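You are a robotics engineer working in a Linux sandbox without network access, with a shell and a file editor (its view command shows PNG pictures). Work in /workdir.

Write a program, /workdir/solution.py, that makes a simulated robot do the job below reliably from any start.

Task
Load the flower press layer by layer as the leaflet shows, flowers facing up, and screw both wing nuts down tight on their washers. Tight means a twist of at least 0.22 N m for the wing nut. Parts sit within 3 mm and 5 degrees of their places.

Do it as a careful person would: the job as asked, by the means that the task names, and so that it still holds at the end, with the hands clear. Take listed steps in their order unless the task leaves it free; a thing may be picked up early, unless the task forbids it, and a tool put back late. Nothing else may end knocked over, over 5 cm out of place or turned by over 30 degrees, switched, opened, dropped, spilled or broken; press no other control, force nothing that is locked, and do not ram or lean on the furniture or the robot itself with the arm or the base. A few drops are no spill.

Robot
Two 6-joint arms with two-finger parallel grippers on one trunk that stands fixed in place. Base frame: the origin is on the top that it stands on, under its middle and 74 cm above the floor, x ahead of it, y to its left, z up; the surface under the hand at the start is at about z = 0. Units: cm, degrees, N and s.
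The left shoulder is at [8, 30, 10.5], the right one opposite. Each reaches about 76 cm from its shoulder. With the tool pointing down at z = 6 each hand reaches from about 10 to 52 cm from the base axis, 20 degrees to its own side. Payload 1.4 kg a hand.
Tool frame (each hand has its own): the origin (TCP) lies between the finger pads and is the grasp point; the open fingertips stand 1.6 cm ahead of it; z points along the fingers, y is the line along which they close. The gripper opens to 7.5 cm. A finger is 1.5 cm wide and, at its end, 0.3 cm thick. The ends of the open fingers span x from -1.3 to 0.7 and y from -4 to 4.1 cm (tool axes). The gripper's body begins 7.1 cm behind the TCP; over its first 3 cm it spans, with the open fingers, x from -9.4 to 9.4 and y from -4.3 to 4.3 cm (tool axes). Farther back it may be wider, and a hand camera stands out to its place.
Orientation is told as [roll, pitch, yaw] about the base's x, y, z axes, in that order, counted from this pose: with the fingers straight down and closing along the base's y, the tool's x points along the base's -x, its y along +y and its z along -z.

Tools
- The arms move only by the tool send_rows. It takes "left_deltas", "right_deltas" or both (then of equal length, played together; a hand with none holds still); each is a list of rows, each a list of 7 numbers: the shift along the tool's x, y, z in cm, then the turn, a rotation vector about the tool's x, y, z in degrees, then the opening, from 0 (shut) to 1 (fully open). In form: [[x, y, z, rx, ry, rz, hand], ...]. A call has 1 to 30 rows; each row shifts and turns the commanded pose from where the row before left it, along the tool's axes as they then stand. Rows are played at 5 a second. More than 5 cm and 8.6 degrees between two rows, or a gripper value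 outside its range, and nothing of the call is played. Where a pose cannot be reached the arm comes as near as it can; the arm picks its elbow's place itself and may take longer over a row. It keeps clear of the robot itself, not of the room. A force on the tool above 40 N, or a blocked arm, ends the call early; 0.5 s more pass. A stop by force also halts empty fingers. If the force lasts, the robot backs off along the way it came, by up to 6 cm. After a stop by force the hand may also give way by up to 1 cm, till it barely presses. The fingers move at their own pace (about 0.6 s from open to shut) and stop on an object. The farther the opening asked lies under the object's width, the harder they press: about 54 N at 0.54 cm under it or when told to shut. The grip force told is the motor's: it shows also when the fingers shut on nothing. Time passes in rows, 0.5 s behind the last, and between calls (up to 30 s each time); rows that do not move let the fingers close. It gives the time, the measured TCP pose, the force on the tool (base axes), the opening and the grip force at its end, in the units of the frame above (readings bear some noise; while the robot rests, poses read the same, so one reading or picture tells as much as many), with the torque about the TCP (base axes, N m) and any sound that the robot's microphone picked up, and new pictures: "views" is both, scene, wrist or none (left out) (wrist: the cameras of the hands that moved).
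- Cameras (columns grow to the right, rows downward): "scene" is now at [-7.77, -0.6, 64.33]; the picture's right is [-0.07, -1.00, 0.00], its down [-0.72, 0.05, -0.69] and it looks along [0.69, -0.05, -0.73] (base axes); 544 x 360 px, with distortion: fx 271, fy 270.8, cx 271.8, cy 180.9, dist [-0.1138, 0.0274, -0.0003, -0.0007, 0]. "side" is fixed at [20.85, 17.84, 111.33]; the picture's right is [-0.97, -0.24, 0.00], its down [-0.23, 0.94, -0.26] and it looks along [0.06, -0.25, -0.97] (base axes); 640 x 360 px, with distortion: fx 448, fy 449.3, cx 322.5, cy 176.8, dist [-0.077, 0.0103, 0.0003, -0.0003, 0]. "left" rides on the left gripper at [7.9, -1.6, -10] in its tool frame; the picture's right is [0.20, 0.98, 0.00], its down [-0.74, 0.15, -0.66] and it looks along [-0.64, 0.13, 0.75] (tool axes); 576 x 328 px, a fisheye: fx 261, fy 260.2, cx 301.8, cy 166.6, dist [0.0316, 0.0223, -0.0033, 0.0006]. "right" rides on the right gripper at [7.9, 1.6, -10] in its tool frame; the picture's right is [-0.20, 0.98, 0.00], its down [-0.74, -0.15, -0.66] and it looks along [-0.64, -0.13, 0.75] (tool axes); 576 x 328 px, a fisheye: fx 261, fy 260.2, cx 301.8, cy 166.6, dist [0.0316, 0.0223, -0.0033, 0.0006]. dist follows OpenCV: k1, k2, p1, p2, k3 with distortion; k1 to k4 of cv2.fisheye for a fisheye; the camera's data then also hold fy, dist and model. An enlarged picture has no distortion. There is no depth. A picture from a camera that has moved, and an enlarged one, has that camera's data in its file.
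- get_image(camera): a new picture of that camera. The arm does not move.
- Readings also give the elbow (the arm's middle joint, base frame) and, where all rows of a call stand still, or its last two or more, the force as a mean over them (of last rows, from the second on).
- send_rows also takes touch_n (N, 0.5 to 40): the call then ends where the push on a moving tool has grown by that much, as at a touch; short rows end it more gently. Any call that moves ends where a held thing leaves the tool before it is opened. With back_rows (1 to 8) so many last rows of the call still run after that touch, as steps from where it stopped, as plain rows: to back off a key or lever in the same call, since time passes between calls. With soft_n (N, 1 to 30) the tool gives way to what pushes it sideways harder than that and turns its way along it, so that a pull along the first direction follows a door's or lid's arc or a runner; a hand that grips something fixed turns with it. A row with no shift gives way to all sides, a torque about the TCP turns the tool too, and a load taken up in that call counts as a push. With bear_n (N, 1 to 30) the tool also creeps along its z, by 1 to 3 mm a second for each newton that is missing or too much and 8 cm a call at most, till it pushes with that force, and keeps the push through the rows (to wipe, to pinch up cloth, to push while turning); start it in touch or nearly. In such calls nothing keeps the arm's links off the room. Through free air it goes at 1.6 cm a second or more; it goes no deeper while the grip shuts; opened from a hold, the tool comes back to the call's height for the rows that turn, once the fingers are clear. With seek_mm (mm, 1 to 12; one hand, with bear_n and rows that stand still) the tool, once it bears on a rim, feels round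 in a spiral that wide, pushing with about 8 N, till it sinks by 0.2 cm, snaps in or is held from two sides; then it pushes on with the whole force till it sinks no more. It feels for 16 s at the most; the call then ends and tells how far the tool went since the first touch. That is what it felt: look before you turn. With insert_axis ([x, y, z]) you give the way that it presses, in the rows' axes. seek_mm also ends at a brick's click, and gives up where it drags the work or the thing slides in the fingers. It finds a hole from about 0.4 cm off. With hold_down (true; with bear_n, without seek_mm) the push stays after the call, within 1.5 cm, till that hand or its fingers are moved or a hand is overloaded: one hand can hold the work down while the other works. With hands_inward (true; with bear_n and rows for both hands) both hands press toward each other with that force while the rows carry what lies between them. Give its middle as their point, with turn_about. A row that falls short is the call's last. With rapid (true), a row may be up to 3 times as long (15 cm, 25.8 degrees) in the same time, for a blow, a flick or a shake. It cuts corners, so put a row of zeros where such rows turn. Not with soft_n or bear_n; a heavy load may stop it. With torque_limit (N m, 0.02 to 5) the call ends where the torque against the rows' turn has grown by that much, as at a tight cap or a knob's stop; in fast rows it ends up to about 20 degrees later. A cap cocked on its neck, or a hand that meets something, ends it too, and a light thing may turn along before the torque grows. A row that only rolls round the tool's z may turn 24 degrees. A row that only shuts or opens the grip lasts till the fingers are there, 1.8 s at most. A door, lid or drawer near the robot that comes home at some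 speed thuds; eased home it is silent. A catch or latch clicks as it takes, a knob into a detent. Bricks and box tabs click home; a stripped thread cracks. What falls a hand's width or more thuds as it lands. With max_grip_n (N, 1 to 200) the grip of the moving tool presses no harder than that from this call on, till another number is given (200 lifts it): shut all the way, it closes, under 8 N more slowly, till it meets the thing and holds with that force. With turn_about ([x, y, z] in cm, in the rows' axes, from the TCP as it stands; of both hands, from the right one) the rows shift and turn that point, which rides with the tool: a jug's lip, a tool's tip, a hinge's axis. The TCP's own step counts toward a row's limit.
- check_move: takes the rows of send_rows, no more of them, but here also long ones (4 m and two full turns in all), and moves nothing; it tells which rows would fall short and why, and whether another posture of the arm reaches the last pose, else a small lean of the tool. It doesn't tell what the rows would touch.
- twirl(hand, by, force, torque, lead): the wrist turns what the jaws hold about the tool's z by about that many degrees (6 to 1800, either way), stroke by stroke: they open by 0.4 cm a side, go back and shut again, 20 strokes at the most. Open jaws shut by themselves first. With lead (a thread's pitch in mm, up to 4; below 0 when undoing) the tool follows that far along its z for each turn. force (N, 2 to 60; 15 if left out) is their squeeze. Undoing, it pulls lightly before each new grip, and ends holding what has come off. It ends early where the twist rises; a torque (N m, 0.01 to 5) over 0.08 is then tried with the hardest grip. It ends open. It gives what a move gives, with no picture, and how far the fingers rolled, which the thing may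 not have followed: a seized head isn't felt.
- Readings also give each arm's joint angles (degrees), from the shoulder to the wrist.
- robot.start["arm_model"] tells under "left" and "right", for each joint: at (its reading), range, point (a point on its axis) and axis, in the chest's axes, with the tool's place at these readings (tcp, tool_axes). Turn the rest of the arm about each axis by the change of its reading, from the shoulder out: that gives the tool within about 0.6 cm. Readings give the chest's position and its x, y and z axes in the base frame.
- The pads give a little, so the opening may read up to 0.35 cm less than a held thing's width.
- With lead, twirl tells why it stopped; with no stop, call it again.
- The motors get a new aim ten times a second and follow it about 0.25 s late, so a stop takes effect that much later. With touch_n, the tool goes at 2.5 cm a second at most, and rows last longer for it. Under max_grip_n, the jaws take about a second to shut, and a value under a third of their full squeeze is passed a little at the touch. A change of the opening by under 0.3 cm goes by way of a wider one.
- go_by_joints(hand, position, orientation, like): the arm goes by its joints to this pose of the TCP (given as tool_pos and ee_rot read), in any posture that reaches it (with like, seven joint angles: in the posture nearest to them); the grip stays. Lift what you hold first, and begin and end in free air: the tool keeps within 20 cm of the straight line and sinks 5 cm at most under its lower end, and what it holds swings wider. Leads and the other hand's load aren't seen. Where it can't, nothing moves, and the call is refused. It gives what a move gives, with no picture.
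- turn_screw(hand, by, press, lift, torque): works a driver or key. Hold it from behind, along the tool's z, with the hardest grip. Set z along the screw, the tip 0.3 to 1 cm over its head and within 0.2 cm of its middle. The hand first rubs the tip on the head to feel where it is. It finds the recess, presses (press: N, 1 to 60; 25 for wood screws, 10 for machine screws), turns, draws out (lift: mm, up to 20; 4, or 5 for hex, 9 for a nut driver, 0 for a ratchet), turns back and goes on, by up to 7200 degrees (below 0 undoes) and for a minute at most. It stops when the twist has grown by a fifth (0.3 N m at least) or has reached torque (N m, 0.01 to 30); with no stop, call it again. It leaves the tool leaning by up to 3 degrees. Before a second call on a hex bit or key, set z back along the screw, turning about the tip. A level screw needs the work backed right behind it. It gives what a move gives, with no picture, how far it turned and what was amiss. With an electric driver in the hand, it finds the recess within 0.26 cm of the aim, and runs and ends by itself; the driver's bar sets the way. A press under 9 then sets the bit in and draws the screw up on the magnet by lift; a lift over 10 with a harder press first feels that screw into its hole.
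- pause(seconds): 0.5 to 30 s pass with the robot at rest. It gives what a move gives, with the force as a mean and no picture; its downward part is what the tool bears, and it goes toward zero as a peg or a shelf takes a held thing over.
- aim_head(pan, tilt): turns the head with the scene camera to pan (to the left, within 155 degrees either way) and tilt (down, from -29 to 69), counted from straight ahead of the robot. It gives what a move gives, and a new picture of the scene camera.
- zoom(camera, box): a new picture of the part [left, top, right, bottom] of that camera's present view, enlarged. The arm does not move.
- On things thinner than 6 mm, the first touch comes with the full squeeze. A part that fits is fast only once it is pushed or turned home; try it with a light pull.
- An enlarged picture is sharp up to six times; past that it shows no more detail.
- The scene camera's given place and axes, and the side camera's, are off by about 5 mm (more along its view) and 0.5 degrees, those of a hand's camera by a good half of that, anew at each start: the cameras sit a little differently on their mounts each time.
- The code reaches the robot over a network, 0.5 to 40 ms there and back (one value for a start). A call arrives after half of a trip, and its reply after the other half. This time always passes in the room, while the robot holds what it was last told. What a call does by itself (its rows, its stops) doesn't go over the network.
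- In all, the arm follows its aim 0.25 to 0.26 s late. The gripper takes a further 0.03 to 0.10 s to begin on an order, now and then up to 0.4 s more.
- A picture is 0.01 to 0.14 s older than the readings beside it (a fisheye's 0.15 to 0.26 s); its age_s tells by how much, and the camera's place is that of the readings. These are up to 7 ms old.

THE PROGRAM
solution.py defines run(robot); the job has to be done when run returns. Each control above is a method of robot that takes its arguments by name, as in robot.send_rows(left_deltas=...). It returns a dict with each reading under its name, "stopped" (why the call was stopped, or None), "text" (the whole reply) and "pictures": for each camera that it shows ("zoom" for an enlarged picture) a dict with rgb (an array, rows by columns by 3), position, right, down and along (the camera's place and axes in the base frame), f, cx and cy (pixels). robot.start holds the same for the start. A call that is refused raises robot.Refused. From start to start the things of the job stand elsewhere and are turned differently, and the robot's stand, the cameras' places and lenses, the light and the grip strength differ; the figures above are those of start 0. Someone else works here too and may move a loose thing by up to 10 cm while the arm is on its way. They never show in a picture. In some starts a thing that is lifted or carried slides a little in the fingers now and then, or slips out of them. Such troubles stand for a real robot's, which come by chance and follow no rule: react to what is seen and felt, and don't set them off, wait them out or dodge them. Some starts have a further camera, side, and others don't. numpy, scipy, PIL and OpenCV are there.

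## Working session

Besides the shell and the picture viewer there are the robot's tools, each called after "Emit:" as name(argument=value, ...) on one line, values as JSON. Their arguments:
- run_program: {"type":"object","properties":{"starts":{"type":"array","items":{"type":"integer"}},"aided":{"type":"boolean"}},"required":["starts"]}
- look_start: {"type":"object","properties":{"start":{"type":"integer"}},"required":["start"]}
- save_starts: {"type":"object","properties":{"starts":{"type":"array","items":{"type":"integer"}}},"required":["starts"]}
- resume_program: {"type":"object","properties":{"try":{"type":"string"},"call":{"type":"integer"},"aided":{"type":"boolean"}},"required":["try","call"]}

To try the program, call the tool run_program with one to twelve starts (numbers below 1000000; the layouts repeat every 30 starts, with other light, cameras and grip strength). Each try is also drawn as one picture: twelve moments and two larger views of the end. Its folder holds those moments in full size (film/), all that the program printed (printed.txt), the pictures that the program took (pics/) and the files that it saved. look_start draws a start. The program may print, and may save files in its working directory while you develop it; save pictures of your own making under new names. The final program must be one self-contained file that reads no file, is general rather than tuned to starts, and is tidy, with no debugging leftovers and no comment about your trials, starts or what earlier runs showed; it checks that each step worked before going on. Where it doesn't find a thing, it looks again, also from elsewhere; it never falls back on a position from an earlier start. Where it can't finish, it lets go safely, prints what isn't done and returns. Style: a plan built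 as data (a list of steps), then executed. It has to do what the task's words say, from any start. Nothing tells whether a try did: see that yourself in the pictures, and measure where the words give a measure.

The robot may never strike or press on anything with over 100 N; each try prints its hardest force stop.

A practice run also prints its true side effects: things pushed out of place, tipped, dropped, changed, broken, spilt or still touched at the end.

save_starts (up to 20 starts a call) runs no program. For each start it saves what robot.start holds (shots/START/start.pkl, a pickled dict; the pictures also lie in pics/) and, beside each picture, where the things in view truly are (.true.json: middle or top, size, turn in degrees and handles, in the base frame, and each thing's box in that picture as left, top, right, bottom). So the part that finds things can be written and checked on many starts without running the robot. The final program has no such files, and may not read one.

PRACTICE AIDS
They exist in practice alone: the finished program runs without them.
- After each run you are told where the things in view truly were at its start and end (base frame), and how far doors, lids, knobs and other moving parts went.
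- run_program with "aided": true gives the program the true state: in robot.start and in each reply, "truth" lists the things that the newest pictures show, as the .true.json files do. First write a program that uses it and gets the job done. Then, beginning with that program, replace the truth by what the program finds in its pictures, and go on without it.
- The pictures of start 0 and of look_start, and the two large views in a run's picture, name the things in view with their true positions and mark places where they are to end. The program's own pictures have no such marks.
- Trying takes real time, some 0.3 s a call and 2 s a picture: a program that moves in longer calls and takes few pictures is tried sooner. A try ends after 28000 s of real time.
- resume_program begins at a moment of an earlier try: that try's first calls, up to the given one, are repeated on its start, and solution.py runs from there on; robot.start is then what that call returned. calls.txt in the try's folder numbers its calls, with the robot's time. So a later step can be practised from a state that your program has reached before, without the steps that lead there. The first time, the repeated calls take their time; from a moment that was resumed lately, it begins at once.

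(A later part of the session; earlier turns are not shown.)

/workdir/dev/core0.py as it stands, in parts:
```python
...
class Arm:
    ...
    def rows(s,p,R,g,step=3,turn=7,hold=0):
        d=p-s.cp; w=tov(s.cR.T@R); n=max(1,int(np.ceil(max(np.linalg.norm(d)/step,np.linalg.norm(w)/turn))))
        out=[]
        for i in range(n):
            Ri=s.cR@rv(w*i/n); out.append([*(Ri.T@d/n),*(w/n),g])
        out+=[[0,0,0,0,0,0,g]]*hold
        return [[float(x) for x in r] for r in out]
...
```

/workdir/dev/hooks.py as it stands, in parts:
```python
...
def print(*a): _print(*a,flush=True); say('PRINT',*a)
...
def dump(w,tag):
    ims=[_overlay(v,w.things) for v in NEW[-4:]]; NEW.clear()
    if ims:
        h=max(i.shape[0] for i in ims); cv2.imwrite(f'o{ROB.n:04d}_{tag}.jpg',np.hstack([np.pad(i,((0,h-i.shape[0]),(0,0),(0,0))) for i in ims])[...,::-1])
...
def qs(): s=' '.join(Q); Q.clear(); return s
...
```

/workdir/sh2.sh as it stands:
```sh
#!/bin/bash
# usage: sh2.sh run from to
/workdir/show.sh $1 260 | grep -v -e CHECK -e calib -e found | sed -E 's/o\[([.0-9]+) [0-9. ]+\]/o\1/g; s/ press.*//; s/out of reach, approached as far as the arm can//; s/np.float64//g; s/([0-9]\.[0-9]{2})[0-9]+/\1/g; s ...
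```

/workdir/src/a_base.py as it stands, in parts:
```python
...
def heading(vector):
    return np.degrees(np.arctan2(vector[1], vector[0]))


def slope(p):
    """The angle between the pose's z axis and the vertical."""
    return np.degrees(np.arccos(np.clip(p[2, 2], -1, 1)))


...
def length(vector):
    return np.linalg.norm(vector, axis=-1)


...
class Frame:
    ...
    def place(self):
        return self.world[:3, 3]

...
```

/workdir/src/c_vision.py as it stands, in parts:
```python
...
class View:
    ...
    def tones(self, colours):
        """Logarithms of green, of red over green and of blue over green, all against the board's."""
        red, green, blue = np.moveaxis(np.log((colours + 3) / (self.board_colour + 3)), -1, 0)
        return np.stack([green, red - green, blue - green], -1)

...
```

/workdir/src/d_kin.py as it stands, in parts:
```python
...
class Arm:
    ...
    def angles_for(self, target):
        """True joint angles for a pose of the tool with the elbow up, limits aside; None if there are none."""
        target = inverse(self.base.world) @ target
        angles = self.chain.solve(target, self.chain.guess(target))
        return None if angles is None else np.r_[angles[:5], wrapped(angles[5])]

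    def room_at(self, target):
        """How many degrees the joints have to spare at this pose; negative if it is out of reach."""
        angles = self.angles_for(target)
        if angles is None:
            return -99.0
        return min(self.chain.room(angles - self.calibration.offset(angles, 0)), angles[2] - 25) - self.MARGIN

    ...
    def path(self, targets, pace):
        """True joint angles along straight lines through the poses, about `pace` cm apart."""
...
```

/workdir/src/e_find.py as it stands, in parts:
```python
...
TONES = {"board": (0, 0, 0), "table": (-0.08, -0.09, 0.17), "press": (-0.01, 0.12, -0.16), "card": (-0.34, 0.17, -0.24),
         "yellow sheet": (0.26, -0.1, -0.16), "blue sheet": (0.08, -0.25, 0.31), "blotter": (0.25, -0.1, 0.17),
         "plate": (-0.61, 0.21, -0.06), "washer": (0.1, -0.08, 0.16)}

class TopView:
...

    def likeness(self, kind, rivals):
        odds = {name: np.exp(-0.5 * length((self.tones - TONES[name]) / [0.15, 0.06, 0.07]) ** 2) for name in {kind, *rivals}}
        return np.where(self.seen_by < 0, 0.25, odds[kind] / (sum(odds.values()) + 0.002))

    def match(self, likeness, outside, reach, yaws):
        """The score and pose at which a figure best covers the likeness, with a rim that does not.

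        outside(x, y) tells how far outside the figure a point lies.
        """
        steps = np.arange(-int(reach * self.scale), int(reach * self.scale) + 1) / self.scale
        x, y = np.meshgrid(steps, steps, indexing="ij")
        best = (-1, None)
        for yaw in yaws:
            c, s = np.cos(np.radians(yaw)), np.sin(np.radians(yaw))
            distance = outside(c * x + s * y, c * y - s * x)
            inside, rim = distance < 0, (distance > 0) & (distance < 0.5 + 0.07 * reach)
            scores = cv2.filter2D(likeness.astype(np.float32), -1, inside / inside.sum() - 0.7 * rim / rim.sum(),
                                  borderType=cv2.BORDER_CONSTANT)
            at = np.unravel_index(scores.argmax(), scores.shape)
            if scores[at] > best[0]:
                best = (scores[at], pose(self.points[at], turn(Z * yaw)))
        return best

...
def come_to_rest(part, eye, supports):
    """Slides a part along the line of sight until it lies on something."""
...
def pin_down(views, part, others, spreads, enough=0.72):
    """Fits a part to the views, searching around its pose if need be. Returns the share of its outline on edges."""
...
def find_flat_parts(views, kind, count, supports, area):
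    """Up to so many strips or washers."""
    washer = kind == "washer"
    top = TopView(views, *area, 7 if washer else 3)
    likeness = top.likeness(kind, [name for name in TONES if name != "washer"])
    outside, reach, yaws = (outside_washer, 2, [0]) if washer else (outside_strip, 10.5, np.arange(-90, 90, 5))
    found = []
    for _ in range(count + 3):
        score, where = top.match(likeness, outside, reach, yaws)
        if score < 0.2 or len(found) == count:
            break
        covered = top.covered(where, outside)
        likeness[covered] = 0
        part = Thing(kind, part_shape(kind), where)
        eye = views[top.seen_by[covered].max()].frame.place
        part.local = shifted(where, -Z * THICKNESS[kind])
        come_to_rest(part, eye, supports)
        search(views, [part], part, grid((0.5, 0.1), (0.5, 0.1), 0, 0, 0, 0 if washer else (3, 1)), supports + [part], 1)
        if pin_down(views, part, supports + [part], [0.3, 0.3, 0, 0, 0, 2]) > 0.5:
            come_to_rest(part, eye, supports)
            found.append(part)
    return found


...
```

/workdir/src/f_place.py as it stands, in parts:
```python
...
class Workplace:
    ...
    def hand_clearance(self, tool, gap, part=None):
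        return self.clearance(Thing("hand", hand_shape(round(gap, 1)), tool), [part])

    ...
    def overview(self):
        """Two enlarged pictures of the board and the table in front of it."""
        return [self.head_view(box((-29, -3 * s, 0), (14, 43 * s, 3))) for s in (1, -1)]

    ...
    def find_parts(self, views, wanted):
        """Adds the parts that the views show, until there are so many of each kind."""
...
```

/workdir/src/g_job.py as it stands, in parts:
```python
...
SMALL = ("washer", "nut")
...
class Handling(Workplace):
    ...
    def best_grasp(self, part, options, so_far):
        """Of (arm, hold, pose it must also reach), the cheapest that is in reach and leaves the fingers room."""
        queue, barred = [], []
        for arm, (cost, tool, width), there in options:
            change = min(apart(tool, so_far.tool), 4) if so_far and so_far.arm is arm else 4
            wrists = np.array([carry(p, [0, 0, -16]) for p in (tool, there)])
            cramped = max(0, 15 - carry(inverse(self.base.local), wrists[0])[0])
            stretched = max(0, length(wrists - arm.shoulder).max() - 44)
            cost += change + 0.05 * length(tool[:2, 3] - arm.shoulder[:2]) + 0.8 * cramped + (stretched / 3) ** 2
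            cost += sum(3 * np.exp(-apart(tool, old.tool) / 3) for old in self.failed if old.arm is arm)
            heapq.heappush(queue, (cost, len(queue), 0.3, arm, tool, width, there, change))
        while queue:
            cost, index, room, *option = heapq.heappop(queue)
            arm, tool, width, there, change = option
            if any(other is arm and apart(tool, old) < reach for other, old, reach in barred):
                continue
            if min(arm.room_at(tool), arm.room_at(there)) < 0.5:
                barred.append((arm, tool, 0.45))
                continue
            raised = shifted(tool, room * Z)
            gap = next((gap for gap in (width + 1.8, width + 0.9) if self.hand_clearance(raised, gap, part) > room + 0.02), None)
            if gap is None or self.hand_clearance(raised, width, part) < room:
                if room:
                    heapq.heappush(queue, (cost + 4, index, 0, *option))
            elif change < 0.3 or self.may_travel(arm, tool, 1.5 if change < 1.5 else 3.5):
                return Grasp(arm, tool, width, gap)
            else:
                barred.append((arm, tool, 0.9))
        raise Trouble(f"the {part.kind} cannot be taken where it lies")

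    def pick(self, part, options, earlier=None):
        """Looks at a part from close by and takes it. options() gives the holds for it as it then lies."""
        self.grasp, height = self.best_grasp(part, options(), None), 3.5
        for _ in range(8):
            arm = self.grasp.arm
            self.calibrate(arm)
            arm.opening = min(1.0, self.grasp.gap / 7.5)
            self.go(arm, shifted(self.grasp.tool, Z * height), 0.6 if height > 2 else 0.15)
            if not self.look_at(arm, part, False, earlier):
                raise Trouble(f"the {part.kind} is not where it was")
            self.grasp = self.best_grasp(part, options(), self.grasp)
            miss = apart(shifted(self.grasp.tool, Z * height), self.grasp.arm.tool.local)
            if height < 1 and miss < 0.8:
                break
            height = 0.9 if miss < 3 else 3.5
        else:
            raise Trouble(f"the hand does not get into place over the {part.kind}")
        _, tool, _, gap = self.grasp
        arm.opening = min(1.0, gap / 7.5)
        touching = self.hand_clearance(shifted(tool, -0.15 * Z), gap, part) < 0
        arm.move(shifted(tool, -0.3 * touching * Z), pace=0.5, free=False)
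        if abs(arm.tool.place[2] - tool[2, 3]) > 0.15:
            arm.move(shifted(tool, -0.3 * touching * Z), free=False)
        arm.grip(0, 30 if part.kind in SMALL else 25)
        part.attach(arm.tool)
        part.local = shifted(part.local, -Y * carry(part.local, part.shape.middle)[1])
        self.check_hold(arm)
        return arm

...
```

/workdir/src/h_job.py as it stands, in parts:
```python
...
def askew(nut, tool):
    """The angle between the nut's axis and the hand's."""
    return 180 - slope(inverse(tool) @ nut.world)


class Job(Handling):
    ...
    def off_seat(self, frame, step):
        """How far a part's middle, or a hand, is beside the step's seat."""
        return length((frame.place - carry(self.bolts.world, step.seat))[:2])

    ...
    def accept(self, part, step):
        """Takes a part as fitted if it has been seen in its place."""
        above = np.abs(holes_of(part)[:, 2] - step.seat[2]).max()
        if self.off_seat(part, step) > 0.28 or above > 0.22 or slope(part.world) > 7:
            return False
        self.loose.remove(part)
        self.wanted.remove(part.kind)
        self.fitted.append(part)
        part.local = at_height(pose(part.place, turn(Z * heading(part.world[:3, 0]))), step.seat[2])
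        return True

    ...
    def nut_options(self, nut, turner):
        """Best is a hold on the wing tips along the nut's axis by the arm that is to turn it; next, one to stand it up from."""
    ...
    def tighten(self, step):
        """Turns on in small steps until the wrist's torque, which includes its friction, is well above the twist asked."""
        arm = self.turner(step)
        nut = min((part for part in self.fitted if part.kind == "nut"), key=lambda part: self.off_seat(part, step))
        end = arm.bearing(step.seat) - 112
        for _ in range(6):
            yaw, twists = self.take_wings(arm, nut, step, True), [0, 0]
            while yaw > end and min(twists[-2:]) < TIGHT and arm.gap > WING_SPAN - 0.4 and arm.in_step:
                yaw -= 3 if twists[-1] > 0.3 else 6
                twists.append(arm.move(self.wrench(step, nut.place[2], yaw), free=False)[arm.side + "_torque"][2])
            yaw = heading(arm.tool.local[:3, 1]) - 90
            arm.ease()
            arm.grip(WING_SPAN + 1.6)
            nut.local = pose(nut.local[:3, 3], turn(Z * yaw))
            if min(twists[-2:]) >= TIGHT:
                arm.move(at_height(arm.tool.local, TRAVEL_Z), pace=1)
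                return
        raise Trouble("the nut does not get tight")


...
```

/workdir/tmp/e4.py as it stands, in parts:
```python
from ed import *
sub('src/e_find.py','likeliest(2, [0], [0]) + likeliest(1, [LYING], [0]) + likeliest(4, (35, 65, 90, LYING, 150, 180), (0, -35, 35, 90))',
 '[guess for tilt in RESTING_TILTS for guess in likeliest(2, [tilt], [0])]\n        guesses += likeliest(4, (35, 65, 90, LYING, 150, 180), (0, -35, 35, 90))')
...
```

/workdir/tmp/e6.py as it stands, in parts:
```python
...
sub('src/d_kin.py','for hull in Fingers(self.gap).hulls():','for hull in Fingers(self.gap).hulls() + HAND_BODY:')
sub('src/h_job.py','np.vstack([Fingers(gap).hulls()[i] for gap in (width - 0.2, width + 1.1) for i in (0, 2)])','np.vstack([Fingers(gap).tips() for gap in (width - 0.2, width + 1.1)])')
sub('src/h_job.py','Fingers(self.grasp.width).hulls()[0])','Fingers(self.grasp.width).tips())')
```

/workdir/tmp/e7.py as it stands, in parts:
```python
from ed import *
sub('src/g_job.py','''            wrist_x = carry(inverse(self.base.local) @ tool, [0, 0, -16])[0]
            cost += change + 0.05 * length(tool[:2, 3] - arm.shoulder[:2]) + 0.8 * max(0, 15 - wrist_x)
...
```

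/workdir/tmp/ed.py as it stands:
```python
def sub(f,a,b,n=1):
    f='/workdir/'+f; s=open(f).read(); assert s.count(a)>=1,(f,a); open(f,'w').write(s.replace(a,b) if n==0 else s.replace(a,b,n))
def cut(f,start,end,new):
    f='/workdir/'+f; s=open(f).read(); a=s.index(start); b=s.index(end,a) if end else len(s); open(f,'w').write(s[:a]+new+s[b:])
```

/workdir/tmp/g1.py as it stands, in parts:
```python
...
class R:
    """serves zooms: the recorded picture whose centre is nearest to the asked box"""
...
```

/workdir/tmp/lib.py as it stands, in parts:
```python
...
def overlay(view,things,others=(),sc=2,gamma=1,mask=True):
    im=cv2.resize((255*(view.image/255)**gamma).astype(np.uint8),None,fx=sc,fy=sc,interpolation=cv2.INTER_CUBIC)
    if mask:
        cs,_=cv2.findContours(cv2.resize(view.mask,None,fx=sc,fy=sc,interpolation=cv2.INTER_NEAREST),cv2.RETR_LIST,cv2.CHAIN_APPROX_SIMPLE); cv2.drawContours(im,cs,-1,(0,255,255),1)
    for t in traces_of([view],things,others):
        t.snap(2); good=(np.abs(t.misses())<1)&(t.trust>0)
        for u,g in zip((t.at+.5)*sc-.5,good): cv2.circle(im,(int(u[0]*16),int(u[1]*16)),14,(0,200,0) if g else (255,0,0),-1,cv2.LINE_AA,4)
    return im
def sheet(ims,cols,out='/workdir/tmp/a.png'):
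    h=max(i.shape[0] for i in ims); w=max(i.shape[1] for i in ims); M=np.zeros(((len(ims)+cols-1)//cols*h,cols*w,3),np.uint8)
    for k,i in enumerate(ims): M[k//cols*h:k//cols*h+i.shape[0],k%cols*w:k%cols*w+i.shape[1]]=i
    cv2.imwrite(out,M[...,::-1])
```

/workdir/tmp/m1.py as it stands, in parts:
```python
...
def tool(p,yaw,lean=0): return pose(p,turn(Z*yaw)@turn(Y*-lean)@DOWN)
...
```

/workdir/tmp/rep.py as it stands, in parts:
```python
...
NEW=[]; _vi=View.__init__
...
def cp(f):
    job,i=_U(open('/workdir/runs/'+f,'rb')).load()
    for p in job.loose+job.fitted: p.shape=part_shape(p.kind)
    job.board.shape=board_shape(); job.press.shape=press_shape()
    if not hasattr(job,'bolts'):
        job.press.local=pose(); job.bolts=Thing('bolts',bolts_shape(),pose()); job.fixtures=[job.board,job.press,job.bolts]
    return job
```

View /workdir/tmp/a.png

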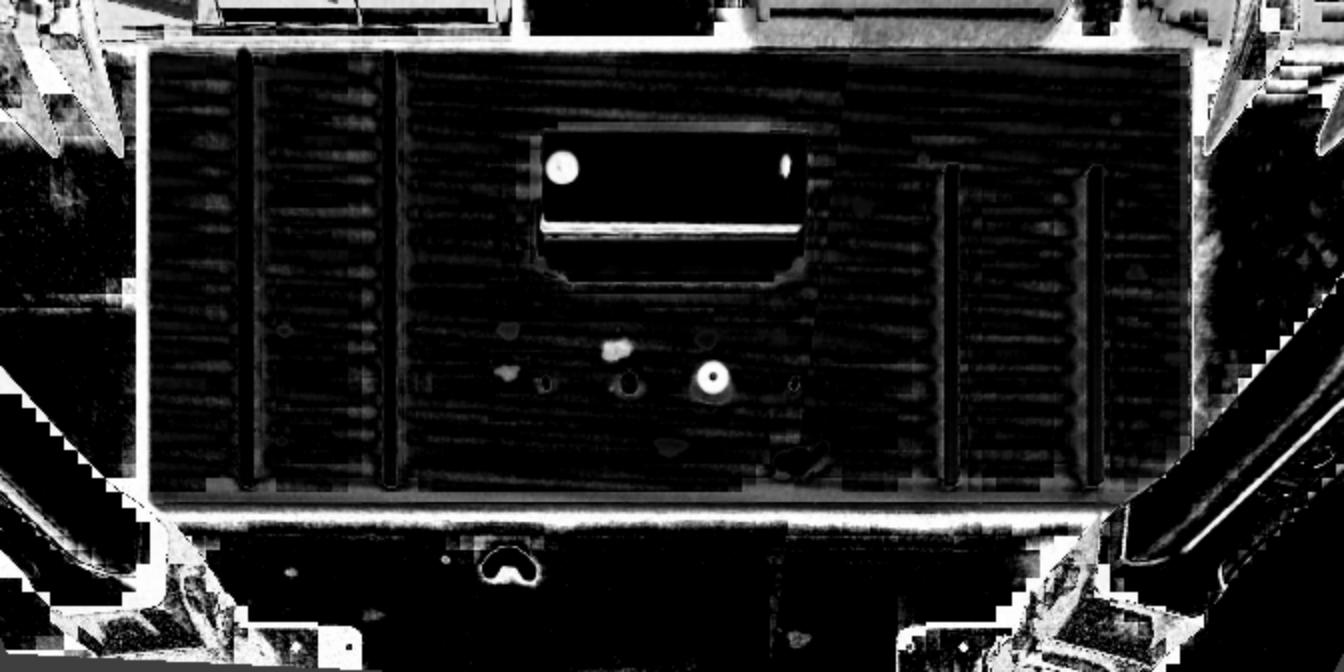

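```bash
cd /workdir/tmp; cat > e1.py <<'E'
from ed import *
sub('src/e_find.py','''"plate": (-0.61, 0.21, -0.06), "washer": (0.1, -0.08, 0.16)}''','''"plate": (-0.61, 0.21, -0.06)}
GREY = (-0.075, 0.15)''')
cut('src/e_find.py','    def likeness(self, kind, rivals):','    def match(','''    def likeness(self, kind):
        """How much each spot looks like a kind of part. Steel is grey at any brightness, and unlike what is around it."""
        if kind == "washer":
            n = self.scale
            around = ndimage.median_filter(self.tones[::n, ::n], (5, 5, 1)).repeat(n, 0).repeat(n, 1)
            share = np.clip(length((self.tones - around) / [0.12, 0.06, 0.07]) - 0.4, 0, 1)
            share *= np.exp(-0.5 * length((self.tones[..., 1:] - GREY) / [0.07, 0.09]) ** 2)
        else:
            odds = {name: np.exp(-0.5 * length((self.tones - tone) / [0.15, 0.06, 0.07]) ** 2) for name, tone in TONES.items()}
            share = odds[kind] / (sum(odds.values()) + 0.002)
        return np.where(self.seen_by < 0, 0.25, share)

''')
sub('src/e_find.py','top.likeness(kind, [name for name in TONES if name != "washer"])','top.likeness(kind)')
sub('src/e_find.py','for _ in range(count + 3):','for _ in range(count + 3 + 5 * washer):')
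sub('src/e_find.py','''        if pin_down(views, part, supports + [part], [0.3, 0.3, 0, 0, 0, 2]) > 0.5:
            come_to_rest(part, eye, supports)
            found.append(part)''','''        if pin_down(views, part, supports + [part], [0.3, 0.3, 0, 0, 0, 2]) > (0.62 if washer else 0.5):
            come_to_rest(part, eye, supports)
            found += [part] if abs(part.place[0] - area[0][0]) < area[1][0] - 2 else []''')
sub('src/g_job.py','if min(arm.room_at(tool), arm.room_at(there)) < 0.5:','if min(arm.room_at(tool), arm.room_at(there) + 4.5 * (part.kind in SMALL and there is not tool)) < 0.5:')
sub('src/h_job.py','''        if self.off_seat(part, step) > 0.28 or above > 0.22 or slope(part.world) > 7:''','''        if max(self.off_seat(part, step), above, slope(part.world) / 25) > (0.5 if part.kind == "washer" else 0.28):''')
sub('src/h_job.py','''        for _ in range(6):
            yaw, twists''','''        for _ in range(8):
            yaw, twists''')
E
python3 e1.py; cat > w2.py <<'E'
exec(open('/workdir/tmp/g1.py').read())
def go(run,cpn,ns):
    job=cp(f'{run}/cp{cpn}.pkl'); job.robot=R(job,run,ns); job.loose=[p for p in job.loose if p.kind not in SMALL and cpn<20]
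    if cpn>20:
        for a in job.arms: a.hulls=lambda:[]
    views=job.overview(); job.find_parts(views,['washer']*3); print(run,qs(),[p.place for p in job.loose if p.kind=='washer'])
go('033_start41',203,[279,280]); go('033_start41',203,[387,388]); go('033_start41',203,[493,494])
for r in sorted(glob.glob('/workdir/runs/033_*')+glob.glob('/workdir/runs/029_*')):
    r=r.split('/')[-1]; n=min(int(f.split('cp')[-1][:-4]) for f in glob.glob(f'/workdir/runs/{r}/cp*.pkl'))
    go(r,n,[n for n in range(5,13) if os.path.exists(f'/workdir/runs/{r}/pics/{n:03d}_zoom.png')])
E
python3 w2.py | grep -v "no pict" | sed -E 's/ +/ /g;s/\[ /[/g;s/\b0\././g;s/array//g'; cd ..; ./sh2.sh 033_start19 640 720 | cut -c1-200
```

```text
033_start41 p0.69 p1.0 p0.49 p0.37 p0.58 p0.49 p0.0 p0.41 p0.19 p0.55 p0.42 [([.12, 7.34, 7.34]), ([-10.99, -3.02, 2.7 ])]
033_start41 p0.69 p1.0 p0.59 p0.4 p0.51 p0.0 p0.44 p0.4 p0.33 p0.19 p0.43 [([.11, 7.32, 7.34]), ([-12.63, -2.47, 1.8 ])]
033_start41 p1.0 p0.19 p0.44 p0.4 p0.41 p0.45 p0.5 p0.28 p0.0 p0.42 p0.49 [([.35, 7.26, 7.34])]
029_start0 p1.0 p1.0 p0.42 p0.44 p0.45 p0.47 p0.5 p0.45 p0.46 p0.4 p0.59 [([-10.99, -3.02, 2.7 ]), ([-10.95, 2.99, 2.7 ])]
029_start1 p1.0 p1.0 p0.2 p0.42 p0.36 p0.51 p0.21 p0.4 p0.57 p0.0 p0.0 [([-10.98, -3.01, 2.7 ]), ([-10.96, 3. , 2.7 ])]
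029_start12 p1.0 p1.0 p0.49 p0.36 p0.58 p0.0 p0.39 p0.44 p0.0 p0.38 p0.0 [([-10.99, -3.01, 2.7 ]), ([-10.96, 2.99, 2.7 ])]
029_start14 p1.0 p1.0 p0.41 p0.19 p0.54 p0.52 p0.27 p0.44 p0.65 p0.41 p0.45 [([-10.99, -3.02, 2.7 ]), ([-10.97, 2.99, 2.7 ])]
029_start19 p1.0 p0.96 p0.55 p0.39 p0.44 p0.44 p0.4 p0.44 p0.56 p0.44 p0.33 [([-10.99, -3.02, 2.7 ]), ([-10.95, 2.99, 2.7 ])]
029_start21 p1.0 p1.0 p0.36 p0.36 p0.29 p0.33 p0.38 p0.0 p0.15 p0.34 p0.38 [([-10.99, -3.01, 2.7 ]), ([-10.97, 2.99, 2.7 ])]
029_start24 p1.0 p1.0 p0.34 p0.41 p0.4 p0.38 p0.43 p0.25 p0.81 p0.21 p0.28 [([-10.98, -3.02, 2.7 ]), ([-10.97, 2.99, 2.7 ])]
029_start25 p1.0 p1.0 p0.38 p0.4 p0.0 p0.48 p0.0 p0.46 p0.39 p0.52 p0.38 [([-10.98, -3.02, 2.7 ]), ([-10.97, 2.99, 2.7 ])]
029_start3 p1.0 p0.95 p0.51 p0.43 p0.21 p0.28 p0.0 p0.34 p0.83 p0.42 p0.76 [([-10.99, -3.01, 2.7 ]), ([-10.96, 2.99, 2.7 ])]
029_start7 p1.0 p1.0 p0.45 p0.23 p0.31 p0.3 p0.33 p0.55 p0.38 p0.17 p0.0 [([-10.98, -3.02, 2.7 ]), ([-10.97, 3. , 2.7 ])]
033_start0 p1.0 p1.0 p0.44 p0.36 p0.48 p0.56 p0.52 p0.44 p0.64 p0.48 p0.61 [([-10.99, -3.03, 2.7 ]), ([-10.94, 2.98, 2.7 ])]
033_start14 p1.0 p1.0 p0.27 p0.58 p0.46 p0.65 p0.38 p0.5 p0.44 p0.35 p0.42 [([-10.99, -3.02, 2.7 ]), ([-10.98, 2.99, 2.7 ])]
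033_start19 p1.0 p0.96 p0.58 p0.39 p0.0 p0.54 p0.44 p0.44 p0.44 p0.48 p0.41 [([-10.99, -3.03, 2.7 ]), ([-10.94, 2.98, 2.7 ])]
033_start25 p1.0 p1.0 p0.39 p0.39 p0.0 p0.42 p0.43 p0.5 p0.0 p0.5 p0.46 [([-10.98, -3.02, 2.7 ]), ([-10.97, 2.99, 2.7 ])]
033_start41 p1.0 p1.0 p0.35 p0.33 p0.35 p0.38 p0.38 p0.45 p0.3 p0.42 p0.18 [([-10.99, -3.01, 2.7 ]), ([-10.99, 3. , 2.7 ])]
033_start43 p1.0 p1.0 p0.24 p0.0 p0.45 p0.28 p0.4 p0.37 p0.26 p0.63 p0.38 [([-10.99, -3.01, 2.7 ]), ([-10.97, 2.99, 2.7 ])]
033_start48 p1.0 p1.0 p0.0 p0.0 p0.39 p0.0 p0.53 p0.42 p0.48 p0.29 p0.45 [([-10.99, -3.01, 2.7 ]), ([-10.97, 2.99, 2.7 ])]
033_start50 p1.0 p1.0 p0.34 p0.64 p0.2 p0.43 p0.28 p0.38 p0.33 p0.39 p0.46 [([-10.97, -3.01, 2.7 ]), ([-10.96, 3. , 2.7 ])]
033_start52 p1.0 p1.0 p0.0 p0.41 p0.0 p0.37 p0.51 p0.4 p0.44 p0.17 p0.56 [([-10.97, -3.01, 2.7 ]), ([-10.96, 3. , 2.7 ])]
033_start57 p1.0 p1.0 p0.46 p0.33 p0.44 p0.46 p0.32 p0.4 p0.21 p0.5 p0.42 [([-10.98, -3.02, 2.7 ]), ([-10.97, 2.99, 2.7 ])]
033_start59 p1.0 p0.98 p0.33 p0.38 p0.35 p0.46 p0.44 p0.45 p0.35 p0.46 p0.35 [([-10.98, -3.01, 2.7 ]), ([-10.95, 2.99, 2.7 ])]
033_start7 p1.0 p1.0 p0.45 p0.21 p0.33 p0.41 p0.33 p0.28 p0.38 p0.0 p0.4 [([-10.98, -3.01, 2.7 ]), ([-10.96, 2.99, 2.7 ])]
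[640] TEXT right hand : row 1 (row 1: the arm can't take that pose from this posture; short by .0 cm and 3.0 degrees)
[640] grip (5.6,) 5.66 .1
[644] r nut o.93 m0.76 o.7 tool [.18 .01 .04 .27 .34 .08] part [.07 7.38 7.62] tilt .57 bolt [.08 -.88] err [-.02 -.02 -.1]
[644] STEP screw_on nut clock 602.2 1185.2
   (barred x1)
[649] grasp r [-20.74 -5.05 3.] lean 36 j[3. -42. 161. 43. 59. 32.] w 3.94 gap 4.84 askew 56.47 t 2481
[653] r nut o.86 m0.86 tool [-.02 -.18 -.03 .19 -.41 .04] part [-20.96 -3.88 .61] tilt 61.62 bolt err [-.01 .03 -.08]
   (barred x1)
[658] r nut o.89 m0.8 tool [.02 .01 -.03 -.05 -.06 -.22] part [-20.98 -3.86 .7] tilt 61.88 bolt err [-.04 .04 .01]
[659] grasp r [-20.62 -4.9 2.84] lean 27 j[8. -30. 155. 46. 64. 40.] w 3.94 gap 4.84 askew 48.47 t 2504
[664] r nut o.9 m0.87 tool [.01 -.02 -.16 -.27 .5 -.05] part [-20.95 -3.84 .63] tilt 62.06 bolt err [. .07 -.07]
   (barred x1)
[666] grasp r [-20.71 -4.95 2.98] lean 35 j[4. -43. 161. 43. 60. 35.] w 3.94 gap 4.84 askew 55.07 t 2517
[671] r nut o.89 m0.82 tool [-.09 .05 -.02 .08 -.1 -.18] part [-21.01 -3.83 .67] tilt 61.9 bolt err [-.07 .07 -.02]
[672] grasp r [-20.71 -4.86 2.82] lean 28 j[10. -37. 157. 45. 66. 43.] w 3.94 gap 4.84 askew 52.97 t 2529
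[675] r nut o.9 m0.85 tool [-.02 .01 -.08 .07 .05 -.05] part [-20.95 -3.83 .6] tilt 61.62 bolt err [-.01 .07 -.09]
   (barred x1)
[677] grasp r [-20.72 -4.93 2.96] lean 34 j[5. -43. 161. 43. 61. 36.] w 3.94 gap 4.84 askew 54.89 t 2538
[680] r nut o.89 m0.74 tool [.01 .05 .06 .08 -.35 -.23] part [-20.99 -3.81 .68] tilt 61.86 bolt err [-.05 .08 -.01]
[681] grasp r [-20.68 -4.83 2.81] lean 27 j[10. -37. 157. 45. 67. 44.] w 3.94 gap 4.84 askew 53.11 t 2544
[684] r nut o.9 m0.87 tool [-.03 -.05 -.05 -.08 .34 .13] part [-20.95 -3.84 .6] tilt 61.69 bolt err [-. .06 -.09]
   (barred x1)
[686] grasp r [-20.71 -4.94 2.95] lean 34 j[6. -43. 161. 43. 61. 36.] w 3.94 gap 4.84 askew 55.08 t 2552
[689] r nut o.86 m0.85 tool [. .03 -.05 .06 -.4 -.17] part [-20.98 -3.84 .61] tilt 61.59 bolt err [-.03 .06 -.08]
   (barred x1)
[691] mv r [-20.64 -4.96 3.03] -26 F [.1 .3 3.4] T -.08 gap 4.85
[692] grip (0, 30) .0 39.1
[692] PRINT screw_on nut: the nut is no longer held as it was
[693] grip ((5.44),) 5.47 .1
   (barred x4)
[704] PRINT screw_on nut: the nut cannot be taken where it lies
   (barred x2)
[712] PRINT screw_on nut: the nut cannot be taken where it lies
```

```bash
cd /workdir/tmp; python3 -c "
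from ed import *
sub('src/e_find.py','> (0.62 if washer else 0.5):','> (1.35 - score if washer else 0.5):')"; cd ..; ls runs/033_start19/o068* runs/033_start19/o070*; ls runs/033_start19/pics | grep png | tail -40 | tr '\n' ' '; sed -n '686,694p' runs/033_start19/calls.txt | cut -c1-200; python3 -c "
import cv2,numpy as np
a=cv2.imread('runs/033_start19/o0689_nut.jpg'); b=cv2.imread('runs/033_start19/o0653_nut.jpg'); print(a.shape,b.shape)
w=min(a.shape[1],b.shape[1]);m=np.vstack([a[:,-w:],b[:,-w:]]); cv2.imwrite('tmp/a.png',m)"
```

```text
runs/033_start19/o0680_nut.jpg
runs/033_start19/o0684_nut.jpg
runs/033_start19/o0689_nut.jpg
runs/033_start19/o0709_find.jpg
710_right.png 711_zoom.png 715_right.png 716_zoom.png 721_right.png 722_zoom.png 728_right.png 729_zoom.png 732_right.png 733_zoom.png 737_right.png 738_zoom.png 741_right.png 742_zoom.png 746_right.png 747_zoom.png 755_zoom.png 756_zoom.png 757_zoom.png 758_zoom.png 765_zoom.png 766_zoom.png 767_zoom.png 768_zoom.png 774_zoom.png 775_zoom.png 776_zoom.png 777_zoom.png 784_zoom.png 785_zoom.png 786_zoom.png 787_zoom.png 794_zoom.png 795_zoom.png 796_zoom.png 797_zoom.png 804_zoom.png 805_zoom.png 806_zoom.png 807_zoom.png 686 1239.5 s check_move
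687 1242.1 s send_rows
688 1242.1 s get_image
689 1242.3 s zoom
690 1243.0 s check_move
691 1244.8 s send_rows
692 1247.4 s send_rows
693 1248.9 s send_rows
694 1251.4 s send_rows
(576, 1152, 3) (576, 1152, 3)
```

View /workdir/tmp/a.png

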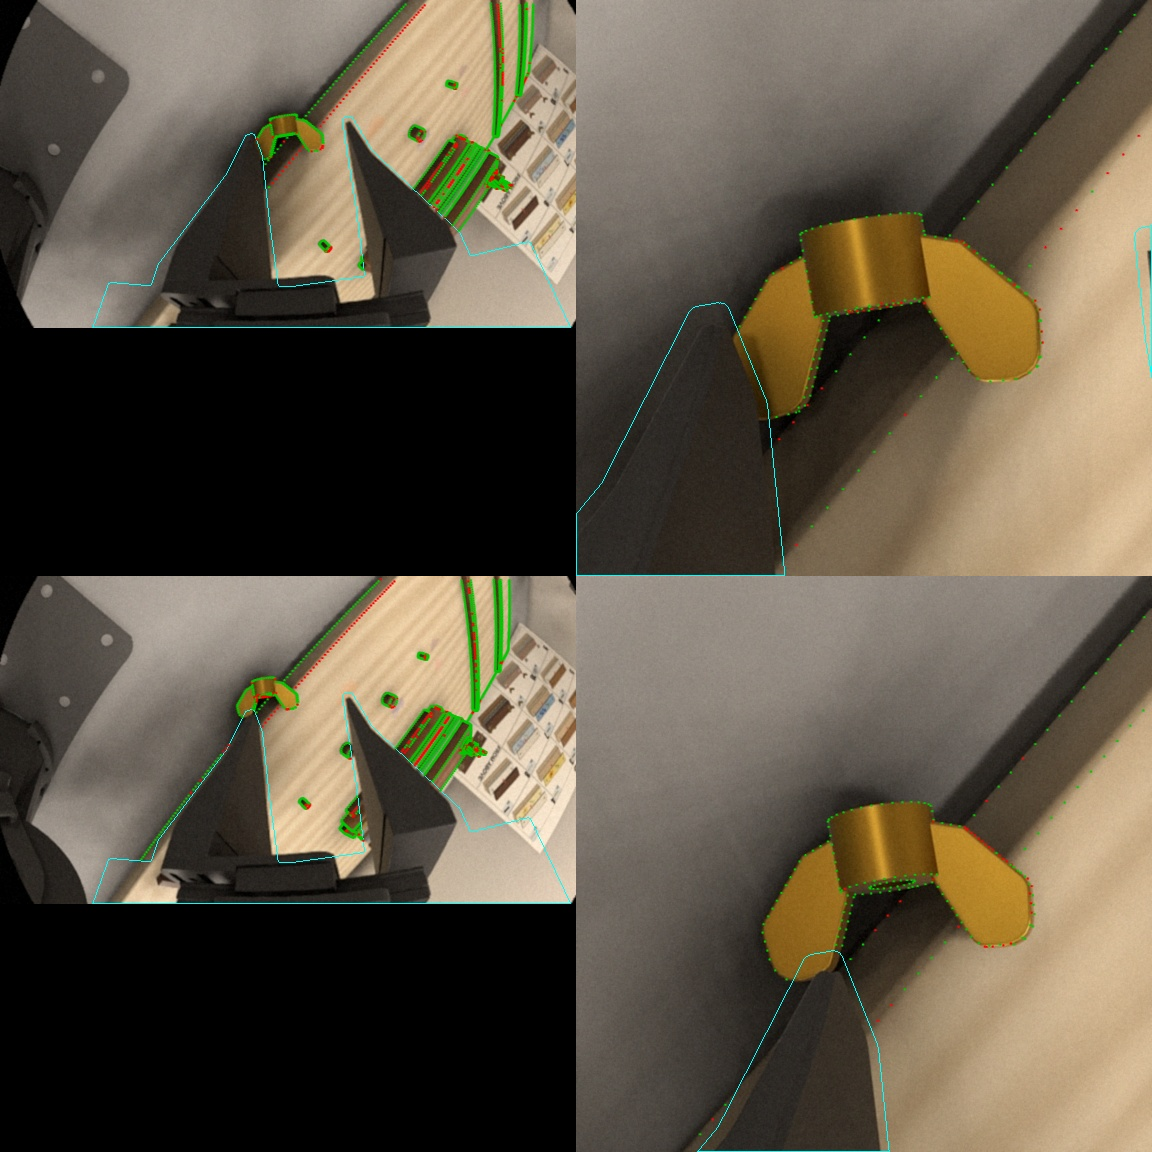

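```bash
cd /workdir; grep -A12 "^\[693\]" runs/033_start19/log.txt | cut -c1-250; cd tmp; cat > n1.py <<'E'
exec(open('/workdir/tmp/g1.py').read())
run='033_start19'
job=cp(f'{run}/cp644.pkl'); job.robot=R(job,run,[755,756,757,758]); print([ (p.place,slope(p.world)) for p in job.loose]); old=job.loose[0]; job.loose=[]
for a in job.arms: a.hulls=lambda:[]
views=job.overview(); job.find_parts(views,['nut']); nut=job.loose[0]; print(nut.world, job.base.local, [a.shoulder for a in job.arms])
pickle.dump((old.world,nut.world),open('n19.pkl','wb'))
for n in (old,nut):
  job.loose=[n]; rows=[]
  for arm,h,there in job.nut_options(n,job.arms[1]):
    r=arm.room_at(h.tool); c=job.hand_clearance(h.tool,h.width+.9,n); c2=job.hand_clearance(h.tool,h.width,n)
    rows.append((h.cost,arm.side[0],round(h.width,1),r,c,c2,180-slope(h.tool),heading(h.tool[:3,1])-90,askew(n,h.tool),arm.angles_for(h.tool)))
  print(len(rows),'reach',sum(r[3]>.5 for r in rows),'clear',sum(min(r[4:6])>0 for r in rows))
  ok=sorted([r for r in rows if r[3]>.5 and min(r[4:6])>0],key=lambda r:r[0]); print(len(ok))
  for r in ok[::max(1,len(ok)//18)]: print(*[np.round(x,1) if not isinstance(x,str) else x for x in r[:-1]],r[-1].round())
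sheet([overlay(v,job.things,job.things,1) for v in NEW[-2:]],2)
E
python3 n1.py
```

```text
[693] grip (np.float64(5.440000000000026),) 5.47 0.1
[699] found m0.88 nut[-21.39  -2.53   0.62]64
[701] barred r [-20.47  -3.28   2.75] lean 26 j[  58.  -57.  163.   49.   85. -111.]
[702] barred r [-20.57  -3.24   2.81] lean 29 j[ 78. -57. 165.  46. 104. -93.]
[703] barred r [-20.66  -3.19   2.83] lean 35 j[ 95. -48. 166.  43. 120. -76.]
[704] barred r [-20.97  -2.95   2.73] lean 50 j[ 82. -56. 165.  46. 135.  91.]
[704] PRINT screw_on nut: the nut cannot be taken where it lies
[709] found m0.88 m0.88 nut[-21.36  -2.53   0.61]62
[711] barred r [-20.47  -3.29   2.77] lean 26 j[  58.  -58.  163.   49.   84. -112.]
[712] barred r [-20.57  -3.24   2.84] lean 30 j[ 78. -58. 165.  46. 103. -93.]
[712] PRINT screw_on nut: the nut cannot be taken where it lies
[717] found m0.89 m0.89 nut[-21.38  -2.53   0.62]64
[719] barred r [-20.47  -3.28   2.75] lean 26 j[  58.  -57.  163.   49.   85. -111.]
[(array([-21.01,  -3.9 ,   0.75]), np.float64(64.47364138724792))]
   (no picture near [197.5 224.5] )
[[  0.54   0.13   0.83 -21.39]
 [  0.3    0.9   -0.33  -2.53]
 [ -0.79   0.43   0.44   0.62]
 [  0.     0.     0.     1.  ]] [[  1.    -0.01  -0.   -37.74]
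 [  0.01   1.    -0.    13.61]
 [  0.     0.     1.     0.  ]
 [  0.     0.     0.     1.  ]] [array([-31.9 ,  43.65,   6.4 ]), array([-31.57, -16.35,   6.4 ])]
234 reach 88 clear 96
22
15.7 r 3.9 4.7 0.2 0.4 38.6 -203.2 56.5 [  45.  -80.  168.   56.   77. -107.]
16.0 r 3.9 3.8 0.2 0.5 38.6 -203.2 56.5 [  48.  -81.  168.   56.   79. -105.]
17.4 r 3.9 2.7 0.2 0.4 38.9 -203.2 61.5 [ 64. -82. 169.  55.  93. -92.]
17.6 l 3.3 5.9 0.1 0.1 0.0 -175.2 64.5 [ 82.  58.  44.  79.  90. -93.]
17.8 l 3.3 3.9 0.1 0.1 5.0 -175.2 61.4 [ 80.  58.  42.  81.  85. -95.]
18.1 l 3.3 7.3 0.1 0.1 5.0 -175.2 67.7 [ 84.  57.  46.  77.  95. -92.]
18.1 r 3.3 0.7 0.1 0.1 5.0 -175.2 67.7 [  64.  -33.  154.   57.   94. -120.]
18.4 l 3.3 6.0 0.1 0.1 0.0 -175.2 64.5 [ 83.  57.  44.  78.  90. -93.]
18.7 l 3.3 4.0 0.1 0.1 5.0 -175.2 61.4 [ 81.  58.  42.  80.  85. -95.]
18.8 l 3.3 7.3 0.1 0.1 5.0 -175.2 67.7 [ 84.  57.  46.  77.  95. -91.]
18.8 r 3.3 1.9 0.1 0.1 5.0 -175.2 67.7 [  66.  -33.  154.   57.   94. -119.]
20.1 r 3.9 4.1 0.2 0.1 50.2 -23.2 91.5 [ 69. -81. 169.  55. 127.  93.]
20.7 r 3.9 2.1 0.2 0.1 44.9 -23.2 81.5 [ 32. -83. 168.  50.  92.  64.]
20.7 r 3.9 3.7 0.2 0.2 44.9 -203.2 81.5 [105. -48. 169.  45. 133. -48.]
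22.1 l 3.3 4.8 0.1 0.2 0.0 -175.2 64.5 [ 82.  58.  43.  80.  90. -93.]
22.1 l 3.3 2.9 0.0 0.1 5.0 -175.2 61.4 [ 80.  59.  40.  82.  85. -95.]
22.3 l 3.3 6.4 0.2 0.2 5.0 -175.2 67.7 [ 84.  57.  45.  78.  95. -91.]
22.3 r 3.3 0.9 0.2 0.2 5.0 -175.2 67.7 [  65.  -34.  153.   58.   94. -120.]
30.9 l 1.6 4.0 0.0 0.1 29.4 44.4 90.0 [ 72.  25. 106.  19.  87. 113.]
30.9 r 1.6 18.6 0.0 0.1 29.4 44.4 90.0 [ 62.  11. 124.  67. 109.  25.]
31.1 r 1.6 21.1 0.0 0.1 35.1 44.4 90.0 [ 79. -27. 152.  46. 124.  26.]
31.5 r 1.6 16.0 0.0 0.1 42.3 44.4 90.0 [ 84. -35. 157.  42. 130.  25.]
158 reach 50 clear 46
11
12.6 r 3.9 1.1 0.2 0.3 25.2 -188.4 60.6 [  49.  -53.  161.   51.   77. -120.]
13.0 r 3.9 8.4 0.2 0.2 25.7 -188.4 65.6 [  56.  -56.  162.   49.   84. -113.]
13.6 r 3.9 10.0 0.2 0.3 25.7 -188.4 65.6 [  58.  -57.  162.   49.   85. -111.]
14.9 r 3.9 8.6 0.2 0.3 27.0 -188.4 70.6 [  68.  -58.  164.   47.   94. -102.]
15.7 r 3.9 8.1 0.2 0.2 25.7 -188.4 65.6 [  56.  -57.  163.   50.   84. -113.]
17.1 r 3.9 7.5 0.2 0.3 29.1 -188.4 75.6 [ 78. -57. 165.  46. 104. -93.]
17.8 r 3.9 8.5 0.2 0.2 27.0 -188.4 70.6 [  67.  -59.  164.   48.   94. -103.]
19.1 r 3.9 6.7 0.2 0.2 31.8 -188.4 80.6 [ 87. -53. 166.  45. 112. -84.]
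20.6 r 3.9 6.3 0.2 0.2 34.9 -188.4 85.6 [ 95. -48. 166.  43. 120. -76.]
21.3 r 3.9 6.4 0.2 0.1 38.4 -188.4 90.6 [101. -40. 166.  41. 126. -68.]
24.3 r 3.9 7.7 0.2 0.2 50.2 -8.4 105.6 [ 82. -55. 165.  46. 135.  91.]
```

View /workdir/tmp/a.png

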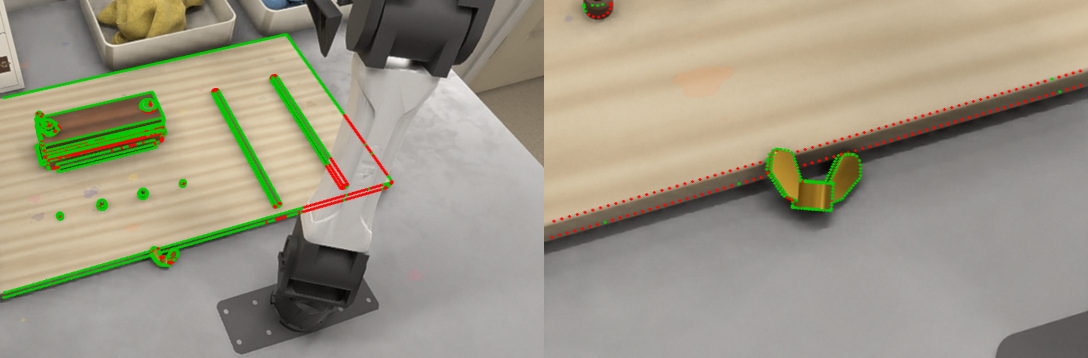

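```bash
cd /workdir; ls dev; cat dev/nuts.py 2>/dev/null | head -40; for s in 19 25 7; do grep -B6 -A3 "no longer held" runs/033_start$s/log.txt | sed -E 's/ +/ /g' | cut -c1-170 | head -12; echo; done; grep -B5 -A12 "made out" runs/033_start52/log.txt | sed -E 's/ +/ /g' | cut -c1-200
```

```text
core0.py
e1.py
e10.py
e11.py
e12.py
e13.py
e15.py
e2.py
e3.py
e4.py
e5.py
e6.py
e7.py
e8.py
e9.py
full.py
hooks.py
probe.py
vis0.py
[58] look r yellow sheet True o[ 0.87 1014.8 ] p0.98 tool [ 0.27 0.11 0.12 0.25 -0.3 -0.09] part [ 1.39 -25.51 2.59] tilt 0.09 bolt err [-0.01 -0.01 -0.01] press 
[61] look r yellow sheet True o[ 0.83 1007.51] p0.88 tool [ 0.01 0.02 0.03 0.02 -0.04 0.01] part [ 1.39 -25.5 2.58] tilt 0.11 bolt err [-0.01 -0. -0.02] press 
[62] mv r [ 1.46 -28.01 3.91] 90 F [-0.2 -0.8 0.6] T 0.0 gap 6.99
[63] mv r [ 1.42 -27.98 3.79] -270 F [0.5 0.6 1.3] T -0.02 gap 6.99
[64] grip (0, 25) 5.13 24.4
[65] STOPPED send_rows stopped in row 20 (right hand): the held thing left the tool; the commanded pose is now the measured one
[65] PRINT lay yellow sheet: the yellow sheet is no longer held as it was
[66] grip (6.7,) 6.72 0.1
[74] found p0.97 p0.97 p0.99 p0.92 p0.85 p0.8 p0.96 p1.0 m0.84 m0.88 blot[ 1.4 25.54 2.6 ]0 blot[ 9.63 25.54 2.6 ]0 blue[-15.01 25.52 2.6 ]0 card[-15.02 -25.62 2.6 ]0 pla
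[75] grasp r [ 5.26 -15.66 4.25] lean 28 j[ -5. 30. 85. 78. 65. -119.] w 5.2 gap 7.0 askew 20.0 t 280
--
[685] barred r [-20.17 -5.2 2.95] lean 34 j[ 53. -72. 166. 53. 84. -99.]

[85] look l blotter True o[ 0.87 1165.27] p1.0 tool [ 0.13 -0.38 0.19 0.15 -0.2 0.08] part [ 1.42 25.52 2.61] tilt 0.06 bolt err [0.02 0.02 0.01] press 
[88] look l blotter True o[ 0.92 1095.64] p1.0 tool [ 0.03 -0.02 0.06 -0.01 0.01 0.01] part [ 1.42 25.51 2.6 ] tilt 0.11 bolt err [0.02 0.01 0. ] press 
[89] mv l [ 1.54 27.97 3.92] -90 F [ 0.6 -0.9 1. ] T 0.01 gap 7.03
[90] mv l [ 1.53 27.95 3.81] -90 F [ 0.2 -0.9 2.1] T 0.0 gap 7.03
[91] grip (0, 25) 5.12 21.5
[92] STOPPED send_rows stopped in row 9 (left hand): the held thing left the tool; the commanded pose is now the measured one
[92] PRINT lay blotter: the blotter is no longer held as it was
[93] grip (6.7,) 6.66 0.1
[101] found p0.99 p0.96 p0.99 p0.98 p0.95 p1.0 p1.0 m0.84 m0.71 blot[ 9.68 25.53 2.6 ]0 blot[ 2.78 26.25 2.6 ]0 blue[-14.99 25.51 2.6 ]0 card[-15. -25.59 2.6 ]0 plat[ -6.
[102] grasp l [ 2.83 28.74 3.75] lean 20 j[ 14. 8. 115. 52. 71. -77.] w 5.2 gap 6.1 askew 20.0 t 340

[69] grasp l [ 1.4 28.02 3.75] lean 20 j[ 5. 16. 105. 57. 70. -85.] w 5.2 gap 7.0 askew 20.0 t 261
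[72] look l blotter True o[ 0.32 1206.77] o[ 0.9 1200.12] p1.0 tool [ 0.21 -0.46 0.41 0.04 -0.13 0.14] part [ 1.4 25.51 2.6 ] tilt 0.06 bolt err [0. 0.01 0. ] press 
[75] look l blotter True o[ 0.85 1141.85] p1.0 tool [-0.05 -0.03 0.11 0.07 0.1 -0.09] part [ 1.4 25.5 2.6] tilt 0.25 bolt err [ 0. -0. 0.] press 
[76] mv l [ 1.47 27.99 3.75] -90 F [ 0.1 -0.6 1.6] T 0.08 gap 7.01
[77] grip (0, 25) 5.12 22.9
[78] STOPPED send_rows stopped in row 12 (left hand): the held thing left the tool; the commanded pose is now the measured one
[78] PRINT lay blotter: the blotter is no longer held as it was
[79] grip (6.7,) 6.73 0.0
[87] found p0.73 p0.7 p0.85 p0.88 p0.88 p1.0 p1.0 m0.9 m0.84 blot[ 9.65 25.55 2.6 ]0 blot[ 2.1 25.49 2.6 ]0 blue[-14.99 25.53 2.6 ]0 card[-15. -25.53 2.62]0 plat[ -6.81 -
[88] grasp l [ 2.11 27.99 3.75] lean 20 j[ 5. 18. 103. 58. 70. -85.] w 5.2 gap 7.0 askew 20.0 t 319

[73] look l blotter True o[ 0.91 1185.89] p1.0 tool [-0.08 -0.25 0.3 -0.13 -0.17 0.12] part [ 1.4 25.51 2.61] tilt 0.04 bolt err [0. 0.01 0.01] press 
[76] look l blotter True o[ 0.8 1095.37] p1.0 tool [ 0.02 0.02 0.06 0.01 -0.03 -0.03] part [ 1.4 25.51 2.6 ] tilt 0.11 bolt err [0.01 0.01 0. ] press 
[77] mv l [ 1.51 28.19 3.88] -90 F [ 0.6 -1.3 1. ] T 0.02 gap 7.03
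[78] grip (0, 25) 5.12 21.6
[89] look l blotter False o[ 0.77 361.61] p0.19 p0.33 tool [ 0.1 0.37 -0.05 0.04 0. 0.47] part [-0.09 0.99 9.97] tilt 1.49 bolt [0.99 1.64] err [ 0.01 -0.02 1.87] press [0.03 0.01 0.07]
[89] PRINT lay blotter: the blotter cannot be made out in the hand
[93] mv l [ 1.87 27.77 4.4 ] -90 F [0.5 0.1 8.3] T 0.03 gap 5.08
[94] grip (6.7,) 6.7 0.1
[101] found p0.86 p0.94 p0.95 p0.75 p0.92 p1.0 p1.0 m0.88 m0.81 blot[ 9.64 25.53 2.6 ]0 blot[ 1.85 25.04 2.6 ]0 blue[-15.01 25.5 2.6 ]0 card[-14.98 -25.54 2.6 ]0 plat[ -6.8 -25.51 2.6 ]0 wash[-10.97 -
[102] grasp l [ 1.88 27.54 3.75] lean 20 j[ 7. 17. 104. 57. 70. -83.] w 5.2 gap 7.0 askew 20.0 t 378
[105] look l blotter True o[ 0.88 1152.34] p0.98 tool [-0.01 -0.04 -0. -0.07 -0.03 -0.03] part [ 1.84 25.04 2.61] tilt 0.07 bolt err [0.04 0.04 0.01] press 
[108] look l blotter True o[ 0.87 1075.25] p1.0 tool [ 0.01 0.06 0.02 -0.01 0.05 -0.02] part [ 1.84 25.04 2.6 ] tilt 0.18 bolt err [0.04 0.04 0. ] press 
[109] mv l [ 2.03 27.59 3.75] -91 F [ 1.1 -0.4 1. ] T 0.0 gap 6.99
[110] grip (0, 25) 5.12 21.6
[114] look l blotter True o[ 0.84 355.85] p0.95 o[ 0.77 1211. ] p0.97 o[ 0.77 1210.96] tool [-0.1 -0.14 -0.06 -0.07 -0.09 -0.16] part [ 0. -0.27 9.41] tilt 0.83 bolt [0.3 0.95] err [-0.09 -0.07 0.01] 
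[118] look l blotter True o[ 0.84 388.79] p0.95 o[ 0.77 1219. ] p0.97 o[ 0.77 1219.09] tool [ 0.01 0.02 -0.02 0.06 0.01 0.02] part [-0. 0.06 8.75] tilt 0.19 bolt [0.07 0.27] err [-0. -0.04 0.05] press
[119] mv l [-0.02 2.5 8.84] -89 F [ 3.4 -2.6 1.2] T -0.06 gap 5.12
[121] look l blotter True o[ 0.86 407.07] p0.95 o[ 0.76 1189.67] p0.93 o[ 0.75 1190.26] tool [ 0.08 0.08 -0.01 0. -0.03 0.1 ] part [0.08 0.06 7.64] tilt 0.27 bolt [ 0.09 -0.85] err [-0.02 -0.04 0.04] 
```

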